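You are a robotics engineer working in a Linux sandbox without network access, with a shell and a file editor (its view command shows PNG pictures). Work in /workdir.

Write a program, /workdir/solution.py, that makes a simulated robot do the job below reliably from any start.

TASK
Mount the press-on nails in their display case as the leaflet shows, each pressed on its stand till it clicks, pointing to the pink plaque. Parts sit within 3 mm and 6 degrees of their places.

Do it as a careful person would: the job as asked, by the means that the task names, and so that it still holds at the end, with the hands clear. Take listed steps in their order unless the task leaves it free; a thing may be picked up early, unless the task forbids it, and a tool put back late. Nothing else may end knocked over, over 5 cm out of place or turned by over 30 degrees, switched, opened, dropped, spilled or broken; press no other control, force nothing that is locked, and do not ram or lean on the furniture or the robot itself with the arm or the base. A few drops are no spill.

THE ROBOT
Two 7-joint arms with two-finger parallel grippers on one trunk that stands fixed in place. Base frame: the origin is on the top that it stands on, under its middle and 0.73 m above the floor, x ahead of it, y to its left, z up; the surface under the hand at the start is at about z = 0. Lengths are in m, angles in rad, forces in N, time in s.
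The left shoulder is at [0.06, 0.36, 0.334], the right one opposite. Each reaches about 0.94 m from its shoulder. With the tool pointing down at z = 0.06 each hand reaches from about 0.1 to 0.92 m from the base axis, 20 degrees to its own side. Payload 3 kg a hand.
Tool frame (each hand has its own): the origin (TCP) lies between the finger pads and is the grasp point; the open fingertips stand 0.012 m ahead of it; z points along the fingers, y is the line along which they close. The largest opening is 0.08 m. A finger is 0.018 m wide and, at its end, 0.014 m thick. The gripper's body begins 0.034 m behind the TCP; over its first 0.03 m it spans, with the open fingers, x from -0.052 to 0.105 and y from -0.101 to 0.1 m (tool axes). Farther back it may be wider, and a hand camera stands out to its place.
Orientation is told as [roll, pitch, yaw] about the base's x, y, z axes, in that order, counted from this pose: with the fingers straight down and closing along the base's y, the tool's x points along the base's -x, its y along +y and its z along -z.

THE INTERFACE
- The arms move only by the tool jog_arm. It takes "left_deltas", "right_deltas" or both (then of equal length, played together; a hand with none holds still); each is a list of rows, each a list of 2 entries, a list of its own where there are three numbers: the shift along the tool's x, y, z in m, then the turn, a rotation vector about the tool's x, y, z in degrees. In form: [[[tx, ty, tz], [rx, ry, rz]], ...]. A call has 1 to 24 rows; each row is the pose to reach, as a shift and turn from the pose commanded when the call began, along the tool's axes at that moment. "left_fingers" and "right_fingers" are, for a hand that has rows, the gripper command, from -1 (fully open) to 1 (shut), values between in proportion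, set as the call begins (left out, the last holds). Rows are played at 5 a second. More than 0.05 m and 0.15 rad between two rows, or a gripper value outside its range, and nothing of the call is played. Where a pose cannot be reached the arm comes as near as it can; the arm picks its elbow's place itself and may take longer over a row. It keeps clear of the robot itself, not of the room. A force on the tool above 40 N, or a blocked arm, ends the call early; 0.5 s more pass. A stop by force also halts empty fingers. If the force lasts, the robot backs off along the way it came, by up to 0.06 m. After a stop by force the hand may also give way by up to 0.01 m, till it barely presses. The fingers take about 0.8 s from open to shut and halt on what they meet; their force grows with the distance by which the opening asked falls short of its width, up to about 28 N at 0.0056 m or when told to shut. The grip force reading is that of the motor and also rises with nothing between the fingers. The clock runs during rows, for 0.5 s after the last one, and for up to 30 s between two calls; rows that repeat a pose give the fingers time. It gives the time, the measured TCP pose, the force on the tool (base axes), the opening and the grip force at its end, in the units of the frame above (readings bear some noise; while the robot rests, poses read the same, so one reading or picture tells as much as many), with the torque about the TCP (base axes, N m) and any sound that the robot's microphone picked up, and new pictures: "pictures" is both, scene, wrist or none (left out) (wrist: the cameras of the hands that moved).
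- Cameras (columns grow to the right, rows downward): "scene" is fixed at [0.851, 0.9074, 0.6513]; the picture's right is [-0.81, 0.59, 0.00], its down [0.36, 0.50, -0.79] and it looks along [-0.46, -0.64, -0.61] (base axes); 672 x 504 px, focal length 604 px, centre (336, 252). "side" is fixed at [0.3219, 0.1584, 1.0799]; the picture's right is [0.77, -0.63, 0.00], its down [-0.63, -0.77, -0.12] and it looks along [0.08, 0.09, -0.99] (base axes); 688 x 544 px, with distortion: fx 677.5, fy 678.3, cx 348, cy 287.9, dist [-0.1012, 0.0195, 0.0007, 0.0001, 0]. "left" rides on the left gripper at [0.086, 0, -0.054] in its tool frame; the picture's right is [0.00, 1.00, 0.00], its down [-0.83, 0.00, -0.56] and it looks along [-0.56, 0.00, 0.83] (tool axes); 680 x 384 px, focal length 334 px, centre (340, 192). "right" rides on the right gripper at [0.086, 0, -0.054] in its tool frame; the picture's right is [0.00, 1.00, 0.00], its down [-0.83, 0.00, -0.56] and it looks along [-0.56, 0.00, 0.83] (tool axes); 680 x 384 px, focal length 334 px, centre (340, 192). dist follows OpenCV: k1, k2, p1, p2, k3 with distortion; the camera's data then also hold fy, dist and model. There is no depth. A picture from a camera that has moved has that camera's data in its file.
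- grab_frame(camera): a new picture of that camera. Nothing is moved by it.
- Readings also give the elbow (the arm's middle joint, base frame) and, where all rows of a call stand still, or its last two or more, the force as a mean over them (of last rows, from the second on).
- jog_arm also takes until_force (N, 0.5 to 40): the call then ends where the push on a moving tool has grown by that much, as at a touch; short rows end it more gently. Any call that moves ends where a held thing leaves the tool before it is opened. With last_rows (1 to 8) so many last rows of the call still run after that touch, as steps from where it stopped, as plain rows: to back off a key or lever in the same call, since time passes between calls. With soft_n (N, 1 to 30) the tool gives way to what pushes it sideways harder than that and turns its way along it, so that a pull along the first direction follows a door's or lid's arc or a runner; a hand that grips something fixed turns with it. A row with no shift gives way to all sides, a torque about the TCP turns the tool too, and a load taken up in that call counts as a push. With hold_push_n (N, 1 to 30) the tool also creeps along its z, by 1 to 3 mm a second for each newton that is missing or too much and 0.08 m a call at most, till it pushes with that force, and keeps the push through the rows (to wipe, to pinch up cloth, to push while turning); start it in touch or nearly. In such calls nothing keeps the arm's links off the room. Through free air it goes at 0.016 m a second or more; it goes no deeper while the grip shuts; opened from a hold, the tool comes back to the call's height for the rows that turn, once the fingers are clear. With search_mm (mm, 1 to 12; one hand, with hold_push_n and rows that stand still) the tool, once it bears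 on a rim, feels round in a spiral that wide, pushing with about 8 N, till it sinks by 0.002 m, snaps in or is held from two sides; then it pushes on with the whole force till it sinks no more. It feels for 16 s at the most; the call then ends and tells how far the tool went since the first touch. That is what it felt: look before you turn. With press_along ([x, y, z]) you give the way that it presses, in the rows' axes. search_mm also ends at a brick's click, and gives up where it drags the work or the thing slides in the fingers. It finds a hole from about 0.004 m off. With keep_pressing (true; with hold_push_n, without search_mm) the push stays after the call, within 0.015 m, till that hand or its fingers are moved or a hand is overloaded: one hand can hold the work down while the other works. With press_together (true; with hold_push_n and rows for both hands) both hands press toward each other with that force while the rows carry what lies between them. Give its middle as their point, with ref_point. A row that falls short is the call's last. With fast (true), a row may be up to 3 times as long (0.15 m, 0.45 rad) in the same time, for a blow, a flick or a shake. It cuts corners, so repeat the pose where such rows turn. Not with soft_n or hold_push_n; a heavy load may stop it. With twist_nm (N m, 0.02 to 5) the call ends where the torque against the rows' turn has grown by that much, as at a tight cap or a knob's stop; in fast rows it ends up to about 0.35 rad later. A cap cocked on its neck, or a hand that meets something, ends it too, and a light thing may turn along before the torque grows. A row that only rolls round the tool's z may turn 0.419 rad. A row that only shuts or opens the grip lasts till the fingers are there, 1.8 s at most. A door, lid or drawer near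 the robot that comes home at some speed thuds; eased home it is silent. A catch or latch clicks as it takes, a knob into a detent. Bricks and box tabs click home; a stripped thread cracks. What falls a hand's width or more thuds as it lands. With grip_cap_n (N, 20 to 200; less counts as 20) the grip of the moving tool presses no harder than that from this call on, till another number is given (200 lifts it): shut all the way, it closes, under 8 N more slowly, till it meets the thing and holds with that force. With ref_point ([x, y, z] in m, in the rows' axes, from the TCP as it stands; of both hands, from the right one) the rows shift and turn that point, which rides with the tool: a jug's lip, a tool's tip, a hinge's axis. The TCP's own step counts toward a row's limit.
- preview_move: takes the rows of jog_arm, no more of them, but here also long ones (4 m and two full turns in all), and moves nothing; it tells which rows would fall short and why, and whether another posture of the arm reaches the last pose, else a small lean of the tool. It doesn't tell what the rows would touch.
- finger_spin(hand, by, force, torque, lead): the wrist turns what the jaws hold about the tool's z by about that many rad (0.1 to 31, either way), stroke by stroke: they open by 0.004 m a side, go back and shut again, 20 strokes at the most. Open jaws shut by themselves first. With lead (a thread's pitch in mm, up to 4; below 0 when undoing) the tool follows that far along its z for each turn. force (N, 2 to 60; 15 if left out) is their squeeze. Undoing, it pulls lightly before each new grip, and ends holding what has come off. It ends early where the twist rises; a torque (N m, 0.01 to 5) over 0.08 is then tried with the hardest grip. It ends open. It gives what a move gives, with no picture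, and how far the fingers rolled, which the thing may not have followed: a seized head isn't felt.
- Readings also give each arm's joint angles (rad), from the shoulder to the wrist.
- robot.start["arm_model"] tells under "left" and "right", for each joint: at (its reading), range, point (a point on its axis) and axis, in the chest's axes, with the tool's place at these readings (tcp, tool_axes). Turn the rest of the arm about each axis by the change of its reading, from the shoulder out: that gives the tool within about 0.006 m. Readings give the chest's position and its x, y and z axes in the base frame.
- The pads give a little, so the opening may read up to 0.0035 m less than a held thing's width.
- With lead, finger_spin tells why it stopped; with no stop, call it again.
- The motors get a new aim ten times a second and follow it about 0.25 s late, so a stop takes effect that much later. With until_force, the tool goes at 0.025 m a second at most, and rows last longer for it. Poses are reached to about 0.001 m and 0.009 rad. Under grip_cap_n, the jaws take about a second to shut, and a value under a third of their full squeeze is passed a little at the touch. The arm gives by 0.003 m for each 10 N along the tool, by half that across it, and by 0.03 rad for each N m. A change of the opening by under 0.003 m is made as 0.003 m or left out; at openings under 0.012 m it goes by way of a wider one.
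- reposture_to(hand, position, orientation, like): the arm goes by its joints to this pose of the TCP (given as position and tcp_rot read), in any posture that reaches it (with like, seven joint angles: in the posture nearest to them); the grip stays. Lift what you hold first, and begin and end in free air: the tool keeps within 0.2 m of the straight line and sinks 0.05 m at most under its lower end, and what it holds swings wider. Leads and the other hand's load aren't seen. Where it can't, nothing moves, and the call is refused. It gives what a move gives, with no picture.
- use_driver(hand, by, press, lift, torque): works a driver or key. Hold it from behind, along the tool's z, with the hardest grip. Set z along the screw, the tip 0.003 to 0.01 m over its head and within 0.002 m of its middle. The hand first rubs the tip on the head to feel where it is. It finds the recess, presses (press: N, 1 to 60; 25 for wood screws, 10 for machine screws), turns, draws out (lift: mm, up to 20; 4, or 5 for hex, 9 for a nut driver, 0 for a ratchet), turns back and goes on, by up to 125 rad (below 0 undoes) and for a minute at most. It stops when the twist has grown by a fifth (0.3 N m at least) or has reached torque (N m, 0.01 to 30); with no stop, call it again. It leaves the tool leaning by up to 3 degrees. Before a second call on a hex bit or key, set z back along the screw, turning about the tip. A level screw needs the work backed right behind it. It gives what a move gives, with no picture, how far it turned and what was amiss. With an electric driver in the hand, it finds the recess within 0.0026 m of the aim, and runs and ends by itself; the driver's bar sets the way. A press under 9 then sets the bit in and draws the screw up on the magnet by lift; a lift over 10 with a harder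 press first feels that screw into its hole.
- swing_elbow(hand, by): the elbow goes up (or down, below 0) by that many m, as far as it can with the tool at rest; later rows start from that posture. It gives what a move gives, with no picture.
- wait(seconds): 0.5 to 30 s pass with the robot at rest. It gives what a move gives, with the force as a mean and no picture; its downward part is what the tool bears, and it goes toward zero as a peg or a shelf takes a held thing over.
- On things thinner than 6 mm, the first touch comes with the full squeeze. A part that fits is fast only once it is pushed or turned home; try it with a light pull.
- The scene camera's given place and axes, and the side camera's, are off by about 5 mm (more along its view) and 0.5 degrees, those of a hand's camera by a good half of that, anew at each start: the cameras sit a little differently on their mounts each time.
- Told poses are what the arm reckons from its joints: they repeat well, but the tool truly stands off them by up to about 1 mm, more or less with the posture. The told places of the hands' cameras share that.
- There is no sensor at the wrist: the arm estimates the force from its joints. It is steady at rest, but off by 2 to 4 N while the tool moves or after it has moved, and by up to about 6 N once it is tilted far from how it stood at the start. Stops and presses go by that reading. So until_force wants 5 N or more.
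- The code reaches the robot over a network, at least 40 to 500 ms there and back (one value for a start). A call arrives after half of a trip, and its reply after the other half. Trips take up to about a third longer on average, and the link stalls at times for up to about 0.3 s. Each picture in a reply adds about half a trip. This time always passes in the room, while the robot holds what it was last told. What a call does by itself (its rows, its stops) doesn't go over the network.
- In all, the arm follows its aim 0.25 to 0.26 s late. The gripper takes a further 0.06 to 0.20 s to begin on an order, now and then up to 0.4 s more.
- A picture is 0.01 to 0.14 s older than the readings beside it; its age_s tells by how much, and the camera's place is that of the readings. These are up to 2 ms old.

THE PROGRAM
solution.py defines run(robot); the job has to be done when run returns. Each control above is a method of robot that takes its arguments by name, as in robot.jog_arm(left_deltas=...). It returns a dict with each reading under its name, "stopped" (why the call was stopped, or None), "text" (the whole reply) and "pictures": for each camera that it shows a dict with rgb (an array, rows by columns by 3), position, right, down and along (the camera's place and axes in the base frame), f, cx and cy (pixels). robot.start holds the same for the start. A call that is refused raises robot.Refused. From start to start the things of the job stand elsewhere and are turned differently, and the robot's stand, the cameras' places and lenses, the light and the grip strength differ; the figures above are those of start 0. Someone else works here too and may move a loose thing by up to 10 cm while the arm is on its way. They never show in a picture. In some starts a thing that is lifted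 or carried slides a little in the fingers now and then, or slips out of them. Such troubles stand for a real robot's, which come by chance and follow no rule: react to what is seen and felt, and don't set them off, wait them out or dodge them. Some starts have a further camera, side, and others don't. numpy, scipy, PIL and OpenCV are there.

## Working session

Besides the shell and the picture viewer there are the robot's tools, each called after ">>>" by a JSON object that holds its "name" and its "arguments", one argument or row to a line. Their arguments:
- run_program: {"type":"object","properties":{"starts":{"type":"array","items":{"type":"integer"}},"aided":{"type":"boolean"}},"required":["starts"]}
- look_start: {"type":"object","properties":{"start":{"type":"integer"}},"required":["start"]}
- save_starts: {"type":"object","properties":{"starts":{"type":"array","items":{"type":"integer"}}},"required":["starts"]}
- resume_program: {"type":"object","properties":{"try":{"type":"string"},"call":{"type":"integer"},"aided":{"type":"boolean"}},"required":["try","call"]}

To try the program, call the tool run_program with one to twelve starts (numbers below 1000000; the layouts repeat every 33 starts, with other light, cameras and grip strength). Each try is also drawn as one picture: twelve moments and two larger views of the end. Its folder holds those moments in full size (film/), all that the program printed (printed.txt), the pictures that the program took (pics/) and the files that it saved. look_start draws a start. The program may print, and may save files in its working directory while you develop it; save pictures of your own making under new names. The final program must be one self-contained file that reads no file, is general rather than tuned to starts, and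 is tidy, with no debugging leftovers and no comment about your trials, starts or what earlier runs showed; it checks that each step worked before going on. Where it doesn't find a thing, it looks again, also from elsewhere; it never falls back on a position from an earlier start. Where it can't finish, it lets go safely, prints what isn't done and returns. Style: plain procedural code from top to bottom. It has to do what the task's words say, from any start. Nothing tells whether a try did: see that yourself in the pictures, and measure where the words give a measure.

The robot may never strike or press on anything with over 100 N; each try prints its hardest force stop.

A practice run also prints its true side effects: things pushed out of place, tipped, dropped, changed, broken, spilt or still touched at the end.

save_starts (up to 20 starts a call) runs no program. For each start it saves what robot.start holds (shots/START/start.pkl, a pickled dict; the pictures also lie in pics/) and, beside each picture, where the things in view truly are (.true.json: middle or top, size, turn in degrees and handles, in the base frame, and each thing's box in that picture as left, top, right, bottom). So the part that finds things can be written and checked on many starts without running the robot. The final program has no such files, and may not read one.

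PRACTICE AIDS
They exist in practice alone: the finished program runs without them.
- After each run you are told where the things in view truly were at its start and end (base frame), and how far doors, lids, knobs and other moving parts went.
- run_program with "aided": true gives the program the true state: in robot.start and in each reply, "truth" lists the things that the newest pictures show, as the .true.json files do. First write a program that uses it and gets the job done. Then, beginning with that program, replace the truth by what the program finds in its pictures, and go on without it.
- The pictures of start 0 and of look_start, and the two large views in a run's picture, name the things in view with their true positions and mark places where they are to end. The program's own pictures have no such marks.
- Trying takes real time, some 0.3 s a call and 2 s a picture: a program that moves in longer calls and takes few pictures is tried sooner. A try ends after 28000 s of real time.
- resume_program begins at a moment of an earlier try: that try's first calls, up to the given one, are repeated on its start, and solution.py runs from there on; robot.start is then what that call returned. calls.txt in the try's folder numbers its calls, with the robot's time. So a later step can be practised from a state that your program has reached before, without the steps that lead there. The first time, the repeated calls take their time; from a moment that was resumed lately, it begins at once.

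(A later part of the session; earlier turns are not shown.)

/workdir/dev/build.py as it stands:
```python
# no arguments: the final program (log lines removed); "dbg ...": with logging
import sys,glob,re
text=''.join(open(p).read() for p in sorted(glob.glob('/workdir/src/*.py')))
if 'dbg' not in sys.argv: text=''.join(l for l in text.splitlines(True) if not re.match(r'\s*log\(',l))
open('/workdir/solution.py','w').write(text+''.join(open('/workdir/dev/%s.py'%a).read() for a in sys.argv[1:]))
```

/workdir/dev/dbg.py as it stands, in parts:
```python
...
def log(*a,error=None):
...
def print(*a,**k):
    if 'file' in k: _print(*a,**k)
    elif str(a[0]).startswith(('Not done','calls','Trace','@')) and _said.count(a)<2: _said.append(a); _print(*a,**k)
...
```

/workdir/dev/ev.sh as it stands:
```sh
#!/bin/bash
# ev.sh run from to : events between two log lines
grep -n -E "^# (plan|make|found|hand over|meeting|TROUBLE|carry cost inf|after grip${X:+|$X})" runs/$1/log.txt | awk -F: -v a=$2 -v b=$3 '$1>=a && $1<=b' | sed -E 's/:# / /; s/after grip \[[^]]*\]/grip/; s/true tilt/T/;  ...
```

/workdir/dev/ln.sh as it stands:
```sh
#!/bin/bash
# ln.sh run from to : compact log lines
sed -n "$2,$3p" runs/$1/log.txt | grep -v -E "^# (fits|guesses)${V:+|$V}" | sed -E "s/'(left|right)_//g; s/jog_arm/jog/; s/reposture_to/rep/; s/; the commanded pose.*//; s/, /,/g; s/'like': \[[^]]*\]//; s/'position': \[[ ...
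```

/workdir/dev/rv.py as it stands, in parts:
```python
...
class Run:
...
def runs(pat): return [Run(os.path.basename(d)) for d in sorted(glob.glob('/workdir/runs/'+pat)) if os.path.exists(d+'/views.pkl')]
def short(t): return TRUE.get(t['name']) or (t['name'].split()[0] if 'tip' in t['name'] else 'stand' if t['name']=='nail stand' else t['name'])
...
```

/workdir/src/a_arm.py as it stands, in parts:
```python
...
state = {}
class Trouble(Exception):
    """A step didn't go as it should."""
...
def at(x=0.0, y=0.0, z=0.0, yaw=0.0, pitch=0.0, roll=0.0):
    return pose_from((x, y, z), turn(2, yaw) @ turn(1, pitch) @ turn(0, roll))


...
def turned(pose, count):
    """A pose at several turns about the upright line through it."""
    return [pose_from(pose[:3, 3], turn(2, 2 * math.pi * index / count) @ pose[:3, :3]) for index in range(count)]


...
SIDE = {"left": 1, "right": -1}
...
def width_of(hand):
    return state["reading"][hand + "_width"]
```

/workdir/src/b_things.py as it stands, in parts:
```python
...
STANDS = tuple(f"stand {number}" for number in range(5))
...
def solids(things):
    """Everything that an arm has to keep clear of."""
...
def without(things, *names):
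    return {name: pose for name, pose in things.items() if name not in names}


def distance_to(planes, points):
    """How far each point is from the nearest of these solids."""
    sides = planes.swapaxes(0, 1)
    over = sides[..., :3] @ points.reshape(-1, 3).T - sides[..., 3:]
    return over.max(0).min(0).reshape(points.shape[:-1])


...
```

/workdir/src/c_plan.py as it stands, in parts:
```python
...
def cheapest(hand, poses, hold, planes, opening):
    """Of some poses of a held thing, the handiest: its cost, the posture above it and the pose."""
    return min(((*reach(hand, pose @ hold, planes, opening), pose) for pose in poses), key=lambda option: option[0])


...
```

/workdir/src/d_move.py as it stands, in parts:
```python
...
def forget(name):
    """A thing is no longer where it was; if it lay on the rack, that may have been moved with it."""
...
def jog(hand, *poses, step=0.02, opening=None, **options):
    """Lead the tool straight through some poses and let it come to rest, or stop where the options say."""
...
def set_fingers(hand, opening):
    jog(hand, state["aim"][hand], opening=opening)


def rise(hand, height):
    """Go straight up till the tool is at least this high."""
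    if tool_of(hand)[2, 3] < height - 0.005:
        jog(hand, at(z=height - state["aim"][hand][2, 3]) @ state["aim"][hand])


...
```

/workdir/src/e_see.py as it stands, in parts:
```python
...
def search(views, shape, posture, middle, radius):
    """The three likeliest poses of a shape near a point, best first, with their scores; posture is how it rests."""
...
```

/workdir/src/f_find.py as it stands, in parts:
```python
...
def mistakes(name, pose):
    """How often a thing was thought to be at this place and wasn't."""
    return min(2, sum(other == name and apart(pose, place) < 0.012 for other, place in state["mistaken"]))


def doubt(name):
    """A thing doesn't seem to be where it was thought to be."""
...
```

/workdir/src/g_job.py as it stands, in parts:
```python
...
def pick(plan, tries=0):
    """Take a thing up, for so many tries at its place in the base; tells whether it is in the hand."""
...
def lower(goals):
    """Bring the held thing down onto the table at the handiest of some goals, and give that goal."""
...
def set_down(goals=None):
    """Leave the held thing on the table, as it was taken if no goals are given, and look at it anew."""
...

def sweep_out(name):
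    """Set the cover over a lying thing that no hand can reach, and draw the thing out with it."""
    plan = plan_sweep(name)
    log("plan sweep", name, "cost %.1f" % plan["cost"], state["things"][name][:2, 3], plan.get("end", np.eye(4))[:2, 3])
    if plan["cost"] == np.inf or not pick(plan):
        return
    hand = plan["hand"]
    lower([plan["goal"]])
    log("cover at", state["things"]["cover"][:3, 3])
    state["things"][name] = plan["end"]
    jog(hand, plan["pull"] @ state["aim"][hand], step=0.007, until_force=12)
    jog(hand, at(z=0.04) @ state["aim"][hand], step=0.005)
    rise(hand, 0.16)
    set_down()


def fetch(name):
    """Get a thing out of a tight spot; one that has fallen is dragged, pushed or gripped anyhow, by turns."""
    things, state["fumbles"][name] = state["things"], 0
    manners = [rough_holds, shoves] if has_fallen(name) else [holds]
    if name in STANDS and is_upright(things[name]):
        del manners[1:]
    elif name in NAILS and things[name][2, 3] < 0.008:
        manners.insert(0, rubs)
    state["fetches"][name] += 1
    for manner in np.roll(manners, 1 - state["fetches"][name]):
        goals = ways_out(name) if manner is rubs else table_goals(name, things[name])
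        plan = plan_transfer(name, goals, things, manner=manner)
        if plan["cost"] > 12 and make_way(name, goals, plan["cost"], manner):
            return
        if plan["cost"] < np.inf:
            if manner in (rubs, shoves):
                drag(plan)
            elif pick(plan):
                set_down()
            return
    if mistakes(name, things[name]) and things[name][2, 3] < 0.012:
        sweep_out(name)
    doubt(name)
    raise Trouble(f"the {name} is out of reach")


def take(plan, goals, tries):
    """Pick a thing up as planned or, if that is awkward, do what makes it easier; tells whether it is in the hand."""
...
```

```bash
cd /workdir && python3 - <<'EOF'
import sys; sys.path.insert(0,'/workdir/dev'); from ed import *
cut(G,'def sweep_out(name):','def fetch(name):','''def sweep_out(name, plan):
    """Set the held cover over a lying thing that no hand can reach, and draw the thing out with it."""
    hand = plan["hand"]
    lower([plan["goal"]])
    log("plan sweep", name, "cost %.1f" % plan["cost"], state["things"][name][:2, 3], plan["end"][:2, 3], "cover z", state["things"]["cover"][2, 3])
    state["things"][name] = plan["end"]
    jog(hand, plan["pull"] @ state["aim"][hand], step=0.007, until_force=12)
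    jog(hand, at(z=0.05) @ state["aim"][hand], step=0.005)
    rise(hand, 0.16)
    set_down()
    forget(name)


''')
sub(G,'''    if mistakes(name, things[name]) and things[name][2, 3] < 0.012:
        sweep_out(name)
    doubt(name)
    raise Trouble(f"the {name} is out of reach")''','''    if mistakes(name, things[name]) and things[name][2, 3] < 0.012:
        plan = plan_sweep(name)
    if plan["cost"] == np.inf:
        doubt(name)
        raise Trouble(f"the {name} is out of reach")
    if pick(plan):
        sweep_out(name, plan)''')
sub(G,'''    """Get a thing out of a tight spot; one that has fallen is dragged, pushed or gripped anyhow, by turns."""''',
'''    """Get a thing out of a tight spot; one that has fallen is dragged, pushed or gripped anyhow, by turns.

    Where none of that can be done, it may be a mistake of sight; if it is seen there again, it is swept out."""''')
EOF
cat > dev/exp_sweep.py <<'EOF'

# ---- development only: parts are laid near an arm's foot, to practise sweeping them out
_carry=carry; _done=set(); _blocked={}; _skip=set()
def _foot(): return np.array([.06,.36*SIDE[state['near']]])
def carry(goals):
    held=state['held']; n,hand=held['name'],held['hand']
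    if n not in _done and (n in ('red','blue','white') or n in STANDS and len(state['placed'])==4) and held['tries']:
        _done.add(n); planes=solids(without(state['things'],n)); rng=np.random.default_rng(len(_done)+int(1e6*sum(state['robot'].start['pictures']['scene']['position']))%99991)
        for r in (.14,.155,.17,.19):
            sp=[np.r_[_foot()+r*np.array([math.cos(b),-SIDE[state['near']]*math.sin(b)]),.005] for b in rng.uniform(-.4,1.7,5)]
            gs=[g for p in sp if distance_to(planes,p[None])[0]>.04 for g in turned(at(p[0],p[1],.025)@at(pitch=.7*(n in STANDS)),12)]
            if gs and cheapest(hand,gs,held['hold'],planes,held['opening'])[0]<9:
                g=_carry(gs); jog(hand,g@held['hold']); log('plan DROP',n,r)
                state['held']=None; set_fingers(hand,width_of(hand)+.01); forget(n); _blocked[n]=2
                raise Trouble(f'the {n} was laid down (test)')
    return _carry(goals)
_pt=plan_transfer; _ps=plan_sweep; _cr=crowding; _so=sweep_out
def plan_transfer(name,*a,**k): return {'cost':np.inf,'name':name} if _blocked.get(name) else _pt(name,*a,**k)
def plan_sweep(name):
    global crowding
    if _blocked.get(name)==2:
        crowding=lambda n,spots,room: np.linalg.norm(spots[:,:2]-_foot(),axis=1)
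        p=_ps(name); crowding=_cr
        if p['cost']<np.inf: return p
        _blocked[name]=1
    p=_ps(name)
    if p['cost']==np.inf: log('plan no sweep',name,np.linalg.norm(state['things'][name][:2,3]-_foot())); _blocked[name]=0
    return p
def sweep_out(name,plan):
    _blocked[name]=max(_blocked.get(name,0)-1,0); _so(name,plan)
_steps=steps_left; _missing=missing; _back=back_off
def steps_left(): return [s for s in _steps() if s[1][0] not in _skip and s[1][0] not in ('purple','green','cover')]
def missing(): return [n for n in _missing() if n not in _skip]
def back_off():
    if steps_left():
        n=steps_left()[0][1][0]
        if not state['held'] and state['setbacks']>9: _skip.add(n); print('@skipped',n); log('TROUBLE skipped',n)
    _back()
EOF
python3 dev/build.py dbg exp_sweep && python3 -c "import solution"
```

```text
(no output)
```

>>> {"name": "run_program", "arguments": {
  "starts": [535,511,519,522,525,534,538,516],
  "aided": true
}}

```text
start 535: the program ran to its end; ended at 1619 s after 897 calls; force stops 0; side effects: none; picture: runs/056_start535/film.png
truly, at the start (base frame, m): nail display base middle [0.325, 0.171, 0.011], turned -135.0 degrees; nail stand middle [0.449, 0.081, 0.023], turned 114.0 degrees; nail stand middle [0.273, 0.378, 0.023], turned 35.0 degrees; nail stand middle [0.311, 0.024, 0.023], turned 9.0 degrees; nail stand middle [0.248, 0.221, 0.023], turned 1.0 degrees; nail stand middle [0.238, 0.325, 0.023], turned -152.0 degrees; clear cover middle [0.486, 0.208, 0.034], turned -137.0 degrees; red nail tip middle [0.223, -0.046, 0.03], turned -124.0 degrees; blue nail tip middle [0.114, -0.047, 0.03], turned -124.0 degrees; white nail tip middle [0.162, 0.017, 0.03], turned 56.0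 degrees; purple nail tip middle [0.201, -0.085, 0.03], turned 56.0 degrees; green nail tip middle [0.136, -0.014, 0.031], turned -124.0 degrees; leaflet middle [0.627, -0.02, 0.133], turned -134.0 degrees; nail polish bottle middle [0.909, 0.124, 0.037], turned -131.0 degrees
truly, at the end (base frame, m): nail display base middle [0.326, 0.171, 0.011], turned -135.0 degrees; nail stand middle [0.326, 0.171, 0.037], turned 23.0 degrees; nail stand middle [0.271, 0.117, 0.037], turned 162.0 degrees; nail stand middle [0.379, 0.225, 0.037], turned 171.0 degrees; nail stand middle [0.352, 0.198, 0.037], turned -49.0 degrees; nail stand middle [0.299, 0.144, 0.037], turned 133.0 degrees; clear cover middle [0.609, 0.31, 0.034], turned -90.0 degrees; red nail tip middle [0.378, 0.227, 0.058], turned -134.0 degrees; blue nail tip middle [0.351, 0.2, 0.058], turned -135.0 degrees; white nail tip middle [0.325, 0.172, 0.058], turned -135.0 degrees; purple nail tip middle [0.246, -0.1, 0.03], turned 80.0 degrees; green nail tip middle [0.158, -0.062, 0.031], turned -100.0 degrees; nail drying block middle [0.209, -0.071, 0.016], turned -100.0 degrees; leaflet middle [0.628, -0.02, 0.133], turned -134.0 degrees
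calls 897 pics 209 real 1508 cpu 126

start 511: the program ran to its end; ended at 771 s after 433 calls; force stops 0; side effects: none; picture: runs/056_start511/film.png
truly, at the start (base frame, m): nail display base middle [0.363, -0.196, 0.011], turned -127.0 degrees; nail stand middle [0.22, -0.172, 0.023], turned -147.0 degrees; nail stand middle [0.311, -0.107, 0.023], turned -79.0 degrees; nail stand middle [0.123, -0.06, 0.023], turned 92.0 degrees; nail stand middle [0.169, -0.324, 0.023], turned 39.0 degrees; nail stand middle [0.092, -0.114, 0.023], turned -102.0 degrees; clear cover middle [0.588, -0.258, 0.034], turned -41.0 degrees; red nail tip middle [0.475, -0.438, 0.03], turned -59.0 degrees; blue nail tip middle [0.429, -0.537, 0.03], turned -59.0 degrees; white nail tip middle [0.391, -0.467, 0.03], turned 121.0 degrees; purple nail tip middle [0.5, -0.474, 0.03], turned 121.0 degrees; green nail tip middle [0.409, -0.503, 0.031], turned -59.0 degrees; leaflet middle [0.618, 0.033, 0.133], turned -54.0 degrees; nail drying block middle [0.453, -0.476, 0.016], turned -59.0 degrees
truly, at the end (base frame, m): nail display base middle [0.363, -0.196, 0.011], turned -127.0 degrees; nail stand middle [0.387, -0.166, 0.037], turned 178.0 degrees; nail stand middle [0.41, -0.135, 0.037], turned 169.0 degrees; nail stand middle [0.364, -0.196, 0.037], turned -64.0 degrees; nail stand middle [0.318, -0.257, 0.037], turned 104.0 degrees; nail stand middle [0.341, -0.226, 0.037], turned 11.0 degrees; clear cover middle [0.552, -0.255, 0.034], turned 170.0 degrees; red nail tip middle [0.408, -0.134, 0.058], turned -126.0 degrees; blue nail tip middle [0.385, -0.165, 0.058], turned -127.0 degrees; white nail tip middle [0.362, -0.195, 0.058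], turned -127.0 degrees; purple nail tip middle [0.5, -0.474, 0.03], turned 121.0 degrees; green nail tip middle [0.409, -0.503, 0.031], turned -59.0 degrees; nail polish bottle middle [0.371, 0.414, 0.037], turned -41.0 degrees; nail polish bottle middle [0.265, 0.47, 0.037], turned -37.0 degrees; nail drying block middle [0.453, -0.476, 0.016], turned -59.0 degrees; leaflet middle [0.618, 0.033, 0.133], turned -54.0 degrees
calls 433 pics 101 real 732 cpu 67

start 519: the program ran to its end; ended at 532 s after 327 calls; force stops 0; side effects: nail post on the floor; picture: runs/056_start519/film.png
truly, at the start (base frame, m): nail display base middle [0.359, 0.228, 0.011], turned -125.0 degrees; nail stand middle [0.373, 0.504, 0.023], turned 95.0 degrees; nail stand middle [0.531, 0.46, 0.023], turned 62.0 degrees; nail stand middle [0.243, 0.263, 0.023], turned -2.0 degrees; nail stand middle [0.449, 0.465, 0.023], turned -140.0 degrees; nail stand middle [0.487, 0.361, 0.023], turned -150.0 degrees; clear cover middle [0.552, 0.242, 0.034], turned 35.0 degrees; red nail tip middle [0.235, 0.037, 0.03], turned -147.0 degrees; blue nail tip middle [0.134, 0.079, 0.03], turned -147.0 degrees; white nail tip middle [0.203, 0.119, 0.03], turned 33.0 degrees; purple nail tip middle [0.2, 0.01, 0.03], turned 33.0 degrees; green nail tip middle [0.167, 0.1, 0.031], turned -147.0 degrees; leaflet middle [0.593, 0.022, 0.133], turned -130.0 degrees
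truly, at the end (base frame, m): nail display base middle [0.359, 0.228, 0.011], turned -125.0 degrees; nail stand middle [0.337, 0.197, 0.037], turned 1.0 degrees; nail stand middle [0.033, 0.223, -0.707], turned -170.0 degrees; nail stand middle [0.382, 0.26, 0.037], turned 67.0 degrees; nail stand middle [0.359, 0.229, 0.037], turned -146.0 degrees; nail stand middle [0.403, 0.29, 0.037], turned -170.0 degrees; clear cover middle [0.554, 0.424, 0.034], turned 5.0 degrees; red nail tip middle [0.235, 0.037, 0.03], turned -147.0 degrees; blue nail tip middle [0.134, 0.079, 0.03], turned -147.0 degrees; white nail tip middle [0.203, 0.119, 0.03], turned 33.0 degrees; purple nail tip middle [0.2, 0.01, 0.03], turned 33.0 degrees; green nail tip middle [0.167, 0.1, 0.031], turned -147.0 degrees; nail polish bottle middle [0.301, -0.435, 0.037], turned -149.0 degrees; nail polish bottle middle [0.244, -0.541, 0.037], turned -128.0 degrees; nail drying block middle [0.196, 0.057, 0.016], turned -147.0 degrees
Not done: stand in hole 5, red nail, blue nail, white nail
calls 327 pics 121 real 580 cpu 98

start 522: the program ran to its end; ended at 2007 s after 926 calls; force stops 0; side effects: none; picture: runs/056_start522/film.png
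truly, at the start (base frame, m): nail display base middle [0.298, 0.289, 0.011], turned -155.0 degrees; nail stand middle [0.371, 0.608, 0.023], turned -14.0 degrees; nail stand middle [0.611, 0.53, 0.023], turned 4.0 degrees; nail stand middle [0.48, 0.631, 0.023], turned 170.0 degrees; nail stand middle [0.464, 0.396, 0.023], turned -124.0 degrees; nail stand middle [0.46, 0.57, 0.023], turned 53.0 degrees; clear cover middle [0.465, 0.226, 0.034], turned 76.0 degrees; red nail tip middle [0.234, 0.089, 0.03], turned -121.0 degrees; blue nail tip middle [0.125, 0.082, 0.03], turned -121.0 degrees; white nail tip middle [0.169, 0.149, 0.03], turned 59.0 degrees; purple nail tip middle [0.214, 0.049, 0.03], turned 59.0 degrees; green nail tip middle [0.145, 0.116, 0.031], turned -121.0 degrees; leaflet middle [0.606, -0.017, 0.133], turned -133.0 degrees
truly, at the end (base frame, m): nail display base middle [0.327, 0.261, 0.011], turned -142.0 degrees; nail stand middle [0.327, 0.261, 0.037], turned -127.0 degrees; nail stand middle [0.296, 0.238, 0.037], turned -132.0 degrees; nail stand middle [0.266, 0.214, 0.037], turned 90.0 degrees; nail stand middle [0.386, 0.308, 0.037], turned 19.0 degrees; nail stand middle [0.356, 0.285, 0.037], turned -61.0 degrees; clear cover middle [0.467, 0.17, 0.034], turned -159.0 degrees; red nail tip middle [0.385, 0.309, 0.058], turned -138.0 degrees; blue nail tip middle [0.355, 0.286, 0.058], turned -145.0 degrees; white nail tip middle [0.326, 0.263, 0.058], turned -144.0 degrees; purple nail tip middle [0.214, 0.049, 0.03], turned 59.0 degrees; green nail tip middle [0.145, 0.116, 0.031], turned -121.0 degrees; nail drying block middle [0.19, 0.09, 0.016], turned -121.0 degrees; leaflet middle [0.606, -0.017, 0.133], turned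 -133.0 degrees
calls 926 pics 220 real 1975 cpu 183

start 525: the program ran to its end; ended at 547 s after 328 calls; force stops 0; side effects: none; picture: runs/056_start525/film.png
truly, at the start (base frame, m): nail display base middle [0.312, 0.002, 0.011], turned -77.0 degrees; nail stand middle [0.299, -0.174, 0.023], turned 78.0 degrees; nail stand middle [0.226, -0.154, 0.023], turned 4.0 degrees; nail stand middle [0.123, -0.154, 0.023], turned -104.0 degrees; nail stand middle [0.104, 0.0, 0.023], turned -84.0 degrees; nail stand middle [0.167, -0.225, 0.023], turned 169.0 degrees; clear cover middle [0.496, -0.188, 0.034], turned 137.0 degrees; red nail tip middle [0.51, -0.344, 0.03], turned -50.0 degrees; blue nail tip middle [0.481, -0.449, 0.03], turned -50.0 degrees; white nail tip middle [0.432, -0.386, 0.03], turned 130.0 degrees; purple nail tip middle [0.541, -0.375, 0.03], turned 130.0 degrees; green nail tip middle [0.455, -0.418, 0.031], turned -50.0 degrees; leaflet middle [0.688, -0.016, 0.133], turned -50.0 degrees; nail drying block middle [0.495, -0.385, 0.016], turned -50.0 degrees
truly, at the end (base frame, m): nail display base middle [0.312, 0.002, 0.011], turned -77.0 degrees; nail stand middle [0.304, 0.039, 0.037], turned 47.0 degrees; nail stand middle [0.295, 0.076, 0.037], turned -91.0 degrees; nail stand middle [0.312, 0.002, 0.037], turned 89.0 degrees; nail stand middle [0.328, -0.073, 0.037], turned 168.0 degrees; nail stand middle [0.32, -0.036, 0.037], turned 62.0 degrees; clear cover middle [0.496, -0.188, 0.034], turned 137.0 degrees; red nail tip middle [0.294, 0.076, 0.058], turned -78.0 degrees; blue nail tip middle [0.302, 0.039, 0.058], turned -78.0 degrees; white nail tip middle [0.31, 0.001, 0.058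], turned -76.0 degrees; purple nail tip middle [0.541, -0.375, 0.03], turned 130.0 degrees; green nail tip middle [0.455, -0.418, 0.031], turned -50.0 degrees; nail polish bottle middle [0.371, 0.414, 0.037], turned -41.0 degrees; nail polish bottle middle [0.265, 0.47, 0.037], turned -37.0 degrees; leaflet middle [0.688, -0.016, 0.133], turned -50.0 degrees; skin lotion bottle middle [0.208, 0.576, 0.07], turned -59.0 degrees
calls 328 pics 69 real 557 cpu 42

start 534: the program ran to its end; ended at 1258 s after 677 calls; force stops 0; side effects: none; picture: runs/056_start534/film.png
truly, at the start (base frame, m): nail display base middle [0.305, 0.26, 0.011], turned 169.0 degrees; nail stand middle [0.61, 0.282, 0.023], turned 106.0 degrees; nail stand middle [0.541, 0.522, 0.023], turned 57.0 degrees; nail stand middle [0.511, 0.25, 0.023], turned -122.0 degrees; nail stand middle [0.55, 0.413, 0.023], turned 163.0 degrees; nail stand middle [0.468, 0.329, 0.023], turned -163.0 degrees; clear cover middle [0.442, 0.072, 0.034], turned 72.0 degrees; red nail tip middle [0.197, 0.075, 0.03], turned -152.0 degrees; blue nail tip middle [0.101, 0.126, 0.03], turned -152.0 degrees; white nail tip middle [0.173, 0.16, 0.03], turned 28.0 degrees; purple nail tip middle [0.16, 0.051, 0.03], turned 28.0 degrees; green nail tip middle [0.136, 0.144, 0.031], turned -152.0 degrees; leaflet middle [0.676, -0.018, 0.133], turned -130.0 degrees
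truly, at the end (base frame, m): nail display base middle [0.332, 0.232, 0.011], turned -178.0 degrees; nail stand middle [0.332, 0.232, 0.037], turned 18.0 degrees; nail stand middle [0.256, 0.229, 0.037], turned -15.0 degrees; nail stand middle [0.407, 0.236, 0.037], turned -86.0 degrees; nail stand middle [0.293, 0.23, 0.037], turned -29.0 degrees; nail stand middle [0.369, 0.234, 0.037], turned -152.0 degrees; clear cover middle [0.605, 0.31, 0.034], turned 10.0 degrees; red nail tip middle [0.407, 0.238, 0.058], turned -177.0 degrees; blue nail tip middle [0.369, 0.236, 0.058], turned -177.0 degrees; white nail tip middle [0.332, 0.234, 0.058], turned -175.0 degrees; purple nail tip middle [0.16, 0.051, 0.03], turned 28.0 degrees; green nail tip middle [0.136, 0.144, 0.031], turned -152.0 degrees; nail drying block middle [0.16, 0.098, 0.016], turned -152.0 degrees; leaflet middle [0.676, -0.018, 0.133], turned -130.0 degrees
calls 677 pics 153 real 1234 cpu 125

start 538: the program ran to its end; ended at 580 s after 333 calls; force stops 0; side effects: nail post on the floor; picture: runs/056_start538/film.png
truly, at the start (base frame, m): nail display base middle [0.335, 0.227, 0.011], turned -142.0 degrees; nail stand middle [0.38, 0.43, 0.023], turned -101.0 degrees; nail stand middle [0.422, 0.347, 0.023], turned 30.0 degrees; nail stand middle [0.538, 0.453, 0.023], turned 38.0 degrees; nail stand middle [0.589, 0.326, 0.023], turned -153.0 degrees; nail stand middle [0.484, 0.084, 0.023], turned -94.0 degrees; clear cover middle [0.63, 0.277, 0.034], turned -132.0 degrees; red nail tip middle [0.301, -0.035, 0.03], turned -120.0 degrees; blue nail tip middle [0.192, -0.043, 0.03], turned -120.0 degrees; white nail tip middle [0.236, 0.024, 0.03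], turned 60.0 degrees; purple nail tip middle [0.282, -0.075, 0.03], turned 60.0 degrees; green nail tip middle [0.212, -0.009, 0.031], turned -120.0 degrees; leaflet middle [0.591, -0.036, 0.133], turned -144.0 degrees; nail drying block middle [0.257, -0.035, 0.016], turned -120.0 degrees
truly, at the end (base frame, m): nail display base middle [0.335, 0.227, 0.011], turned -142.0 degrees; nail stand middle [0.335, 0.227, 0.037], turned -108.0 degrees; nail stand middle [0.395, 0.273, 0.037], turned 158.0 degrees; nail stand middle [0.63, 0.849, -0.723], turned -58.0 degrees; nail stand middle [0.305, 0.204, 0.037], turned 4.0 degrees; nail stand middle [0.365, 0.25, 0.037], turned 154.0 degrees; clear cover middle [0.551, 0.368, 0.034], turned 169.0 degrees; red nail tip middle [0.301, -0.035, 0.03], turned -120.0 degrees; blue nail tip middle [0.192, -0.043, 0.03], turned -120.0 degrees; white nail tip middle [0.236, 0.024, 0.03], turned 60.0 degrees; purple nail tip middle [0.282, -0.075, 0.03], turned 60.0 degrees; green nail tip middle [0.212, -0.009, 0.031], turned -120.0 degrees; nail polish bottle middle [0.265, -0.47, 0.037], turned -149.0 degrees; nail polish bottle middle [0.209, -0.576, 0.037], turned -128.0 degrees; nail drying block middle [0.257, -0.035, 0.016], turned -120.0 degrees
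Not done: stand in hole 5, red nail, blue nail, white nail
calls 333 pics 121 real 567 cpu 77

start 516: the program ran to its end; ended at 1636 s after 789 calls; force stops 0; side effects: none; picture: runs/056_start516/film.png
truly, at the start (base frame, m): nail display base middle [0.153, -0.173, 0.011], turned -105.0 degrees; nail stand middle [0.459, -0.267, 0.023], turned 110.0 degrees; nail stand middle [0.322, -0.168, 0.023], turned -41.0 degrees; nail stand middle [0.286, -0.217, 0.023], turned 36.0 degrees; nail stand middle [0.205, 0.022, 0.023], turned 154.0 degrees; nail stand middle [0.116, 0.076, 0.023], turned -114.0 degrees; clear cover middle [0.432, -0.111, 0.034], turned -5.0 degrees; red nail tip middle [0.46, -0.416, 0.03], turned -73.0 degrees; blue nail tip middle [0.392, -0.502, 0.03], turned -73.0 degrees; white nail tip middle [0.372, -0.424, 0.03], turned 107.0 degrees; purple nail tip middle [0.477, -0.458, 0.03], turned 107.0 degrees; green nail tip middle [0.381, -0.463, 0.031], turned -73.0 degrees; leaflet middle [0.649, 0.029, 0.133], turned -47.0 degrees; nail drying block middle [0.43, -0.449, 0.016], turned -73.0 degrees
truly, at the end (base frame, m): nail display base middle [0.183, -0.147, 0.011], turned -83.0 degrees; nail stand middle [0.183, -0.147, 0.037], turned -72.0 degrees; nail stand middle [0.188, -0.184, 0.037], turned 175.0 degrees; nail stand middle [0.178, -0.11, 0.037], turned 116.0 degrees; nail stand middle [0.173, -0.072, 0.037], turned 54.0 degrees; nail stand middle [0.192, -0.222, 0.037], turned 73.0 degrees; clear cover middle [0.354, -0.057, 0.034], turned 53.0 degrees; red nail tip middle [0.172, -0.072, 0.058], turned -83.0 degrees; blue nail tip middle [0.176, -0.11, 0.058], turned -83.0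 degrees; white nail tip middle [0.181, -0.148, 0.058], turned -80.0 degrees; purple nail tip middle [0.469, -0.435, 0.03], turned 83.0 degrees; green nail tip middle [0.379, -0.401, 0.031], turned -97.0 degrees; nail drying block middle [0.431, -0.407, 0.016], turned -97.0 degrees
calls 789 pics 179 real 1611 cpu 165
```

```bash
cd /workdir && for s in 535 511 519 522 534 538 516; do echo "== $s"; grep -n -E "^# (plan (DROP|sweep|no sweep)|TROUBLE)" runs/056_start$s/log.txt | grep -v "laid down\|is out of reach" | sed -E 's/# (plan|TROUBLE) //; s/cover z/z/; s/  */ /g' | cut -c1-90 | head -14; done; cd dev; python3 - <<'EOF'
from rv import *
for s in (519,538):
    r=Run('056_start%d'%s); last=None; o=[]
    for k,x in enumerate(r.recs):
        ts=[(t['centre'],t['tilt']) for t in x['truth'] or [] if short(t)=='stand' and t['tilt']>10]
        if ts and ts!=last and k>35: o.append('%d:%s'%(k+1,ts[0])); last=ts
    print(s,' '.join(o)[:900])
EOF
```

```text
== 535
98:stand in hole 1 the stand 2 slipped out of the fingers
391:stand in hole 5 the stand 4 slipped out of the fingers
533:red nail the red slipped out of the fingers
573:red nail the red slipped out of the fingers
1025:DROP white 0.17
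1100:white nail the cover slipped out of the fingers
1150:sweep white cost 14.1 [0.0912 0.1888] [0.2128 0.1774] z 0.0003
1213:white nail the white slipped out of the fingers
1305:white nail the white slipped out of the fingers
1516:white nail the white isn't in its place
== 511
321:DROP stand 4 0.14
391:sweep stand 4 cost 22.3 [ 0.0852 -0.2076] [ 0.1099 -0.2673] z 0.0004
486:sweep stand 4 cost 2.9 [ 0.1479 -0.2343] [ 0.2466 -0.1533] z 0.0001
== 519
266:DROP stand 0 0.14
329:sweep stand 0 cost 25.3 [0.2117 0.4092] [0.0959 0.4571] z 0.0005
396:stand in hole 5 can't find the stand 0
443:stand in hole 5 can't find the stand 0
490:stand in hole 5 can't find the stand 0
537:stand in hole 5 can't find the stand 0
== 522
119:stand in hole 1 the stand 0 slipped out of the fingers
369:stand in hole 5 the stand 3 slipped out of the fingers
407:stand in hole 5 the stand 3 slipped out of the fingers
497:DROP red 0.17
555:red nail the cover isn't where it was
600:sweep red cost 32.3 [0.11 0.1992] [0.1345 0.2604] z 0.0004
690:sweep red cost 17.2 [0.1361 0.2413] [0.2392 0.3205] z 0.0002
930:DROP blue 0.19
1017:sweep blue cost 27.1 [0.25 0.3109] [0.1651 0.3958] z 0.0003
1093:sweep blue cost 3.7 [0.2435 0.3195] [0.3466 0.3987] z 0.0001
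1242:DROP white 0.17
1332:sweep white cost 35.2 [0.1099 0.1968] [0.0795 0.2036] z 0.0005
1434:white nail there is no clear way for the left arm
1501:white nail the left hand didn't get the white nail
== 534
361:DROP red 0.155
412:no sweep red 0.1813
506:red nail the left hand fell short: stopped in row 5 (left hand): the force on the tool
615:DROP blue 0.19
646:blue nail the red isn't in its place
741:blue nail there is no clear way for the left arm
792:blue nail there is no clear way for the left arm
965:blue nail the blue isn't in its place
1035:DROP white 0.17
1102:white nail there is no clear way for the left arm
1153:white nail there is no clear way for the left arm
== 538
273:DROP stand 2 0.14
336:sweep stand 2 cost 27.4 [0.2122 0.424 ] [0.0972 0.4717] z 0.0003
402:stand in hole 5 can't find the stand 2
449:stand in hole 5 can't find the stand 2
496:stand in hole 5 can't find the stand 2
543:stand in hole 5 can't find the stand 2
== 516
196:stand in hole 3 the stand 4 slipped out of the fingers
230:stand in hole 3 the stand 4 slipped out of the fingers
447:DROP stand 2 0.155
515:sweep stand 2 cost 26.4 [ 0.2223 -0.3262] [ 0.1597 -0.3429] z 0.0002
593:sweep stand 2 cost 13.2 [ 0.1887 -0.3378] [ 0.273 -0.4317] z 0.0002
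997:DROP white 0.17
1027:white nail the blue isn't in its place
1128:sweep white cost 33.6 [ 0.0877 -0.1951] [ 0.0797 -0.2249] z 0.0002
1208:white nail there is no clear way for the right arm
519 37:([0.229, 0.42, 0.007], 103)
538 37:([0.232, 0.436, 0.007], 103) 44:([0.63, 0.849, -0.723], 103)
```

```bash
cd /workdir/dev; python3 - <<'EOF'
from rv import *
for r in runs('056_*'):
    L=r.log; pic=-1
    for i,l in enumerate(L):
        m=re.match(r'\d+ picture (\d+)',l)
        if m: pic=int(m[1])-1
        m=re.match(r'# plan sweep (stand \d|\w+) cost \S+ \[(.*)\] \[(.*)\]',l)
        if m:
            n=m[1].split()[0]; a,b=[np.array(x.split(),float) for x in m.groups()[1:]]
            def tr(rs):
                for x in rs:
                    ts=[t for t in x['truth'] or [] if short(t)==n and (n!='stand' or t['tilt']>20)]
                    if ts: return ts[0]
            t0,t1=tr(r.recs[pic::-1]),tr(r.recs[pic+1:])
            print(r.d[-3:],i+1,n,'plan',(1000*(b-a)).round(),'true',t1 and (1000*(np.array(t1['centre'])-t0['centre'])[:2]).round(),'tilt',t0['tilt'],t1 and t1['tilt'],re.search(r'F \[[^]]*\]',L[i+1])[0],L[i+1].split('] [')[-1][:60])
EOF
cd ..; W=150 dev/ln.sh 056_start534 500 506;  W=150 dev/ev.sh 056_start534 700 830; W=150 dev/ln.sh 056_start522 1010 1019
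```

```text
511 391 stand plan [ 25. -60.] true [ 46. -25.] tilt 103 103 F [0.1, -2.1, -1.2] "stopped in row 7 (left hand): the force on the tool changed
511 486 stand plan [99. 81.] true [96. 59.] tilt 103 103 F [-0.1, -0.6, -0.2] ]
516 515 stand plan [-63. -17.] true [-38. -11.] tilt 103 103 F [-1.3, 0.7, -0.9] "stopped in row 12 (right hand): the force on the tool chang
516 593 stand plan [ 84. -94.] true [ 85. -74.] tilt 103 103 F [-2.0, 1.8, -2.3] ]
516 1128 white plan [ -8. -30.] true [ -9. -27.] tilt 180 180 F [0.8, 2.2, 0.1] ]
519 329 stand plan [-116.   48.] true None tilt 103 None F [-0.4, -1.8, -0.9] 'heard: thud']
522 600 red plan [25. 61.] true [26. 41.] tilt 180 180 F [2.8, 1.3, -0.6] "stopped in row 11 (left hand): the force on the tool change
522 690 red plan [103.  79.] true [100.  76.] tilt 180 180 F [0.5, -0.9, -1.4] ]
522 1017 blue plan [-85.  85.] true [-7.  8.] tilt 1 1 F [0.1, 2.5, -0.2] "stopped in row 4 (left hand): the force on the tool changed
522 1093 blue plan [103.  79.] true [98. 77.] tilt 1 1 F [1.4, -0.1, -1.7] ]
522 1332 white plan [-30.   7.] true [-27.   9.] tilt 180 180 F [0.1, -1.3, 0.5] ]
535 1150 white plan [122. -11.] true [118. -17.] tilt 180 180 F [0.3, 2.8, 1.3] ]
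538 336 stand plan [-115.   48.] true [398. 413.] tilt 103 103 F [0.9, -0.7, -0.4] 'heard: thud, thud']
# confirm red 0.55 moved [0.1 0.1 -0.0 0.0 -0.0 4.5] | err -0.4 0.7 -0.0 yaw 3 tilt 0 T 1
264 jog l {(5,[[0.0001,-0.0001,0.07]),uf: 12} [0.5778,0.1684,0.0337] [-0.002,-0.004,-2.566] F [-1.7,0.9,0.8] w 0.0416
265 picture 62 left
# confirm red 0.55 moved [-0.1 -0.3 0.1 0.0 -0.0 1.5] | err -0.3 0.4 0.1 yaw 5 tilt 0 T 1
266 jog l {(5,[[-0.0001,0.0003,0.0199]),uf: 12} [0.5791,0.1681,0.0224] [0.006,-0.012,-2.539] F [-0.5,0.8,-0.2] w 0.0416 ["F 
# TROUBLE red nail the left hand fell short: F 
706 found blue | err -0.1 -0.4 0.0 yaw 177 tilt 180 T 180
720 make way blue inf -> 30.0 None
721 make way blue inf -> 30.0 None
722 make way blue inf -> 30.0 None
723 make way blue inf -> 30.0 None
724 plan cover left cost 38.8 lean 0.50
737 grip 0.054 asked 0 holds
741 TROUBLE blue nail there is no clear way for the left arm
759 found cover | err -0.1 -0.1 0.4 yaw 0 tilt 0 T 0
771 make way blue inf -> 30.0 None
772 make way blue inf -> 30.0 None
773 make way blue inf -> 30.0 None
774 make way blue inf -> 30.0 None
775 plan cover left cost 15.4 lean 0.25
788 grip 0.054 asked 0 holds
792 TROUBLE blue nail there is no clear way for the left arm
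810 found cover | err -0.7 -0.2 0.3 yaw 0 tilt 0 T 0
822 plan blue right cost 2.9 lean 0.15
553 jog l {(5,[[-0.0339,-0.0,-0.0702])} [0.6356,0.378,0.1453] [-0.004,-0.448,-2.779] F [1.7,1.5,-1.7] w 0.0541
# carry cost 0.5
554 rep l {} [0.4764,0.4485,0.2098] [0.012,-0.428,-2.491] F [2.7,0.3,-0.7] w 0.0541
555 rep l {} [0.3338,0.3935,0.1457] [0.0,-0.445,-2.356] F [2.1,-0.3,-3.1] w 0.0541
556 jog l {(4,[[0.0173,0.0001,0.0361]),uf: 12} [0.3334,0.3934,0.1054] [0.0,-0.445,-2.356] F [0.9,0.3,-1.4] w 0.0541
557 jog l {(20,[[0.0121,0.0001,0.0252]),uf: 6} [0.334,0.3934,0.0774] [-0.002,-0.445,-2.356] F [2.4,0.8,0.4] w 0.0541
558 jog l {(22,[[0.013,0.0001,0.027]),uf: 6} [0.3337,0.3942,0.0557] [-0.002,-0.449,-2.356] F [-1.8,2.6,14.1] w 0.0541 ["F 
# plan sweep blue cost 27.1 [0.25   0.3109] [0.1651 0.3958] cover z 0.0003
559 jog l {(20,[[0.0,-0.13,0.0002]),uf: 12} [0.3223,0.4051,0.0558] [-0.002,-0.447,-2.356] F [0.1,2.5,-0.2] w 0.0541 ["F 
560 jog l {(12,[[-0.0216,-0.0001,-0.0451])} [0.323,0.4055,0.1057] [0.0,-0.445,-2.356] F [1.2,0.7,-2.7] w 0.0541
```

```bash
cd /workdir && python3 - <<'EOF'
import sys; sys.path.insert(0,'/workdir/dev'); from ed import *
sub(G,'''    state["things"][name] = plan["end"]
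    jog(hand, plan["pull"] @ state["aim"][hand], step=0.007, until_force=12)
''','''    state["things"][name], eased = plan["end"], at(z=0.001) @ state["aim"][hand]
    jog(hand, eased, plan["pull"] @ eased, step=0.007, until_force=12)
''')
EOF
python3 dev/build.py dbg && python3 -c "import solution"
```

```text
(no output)
```

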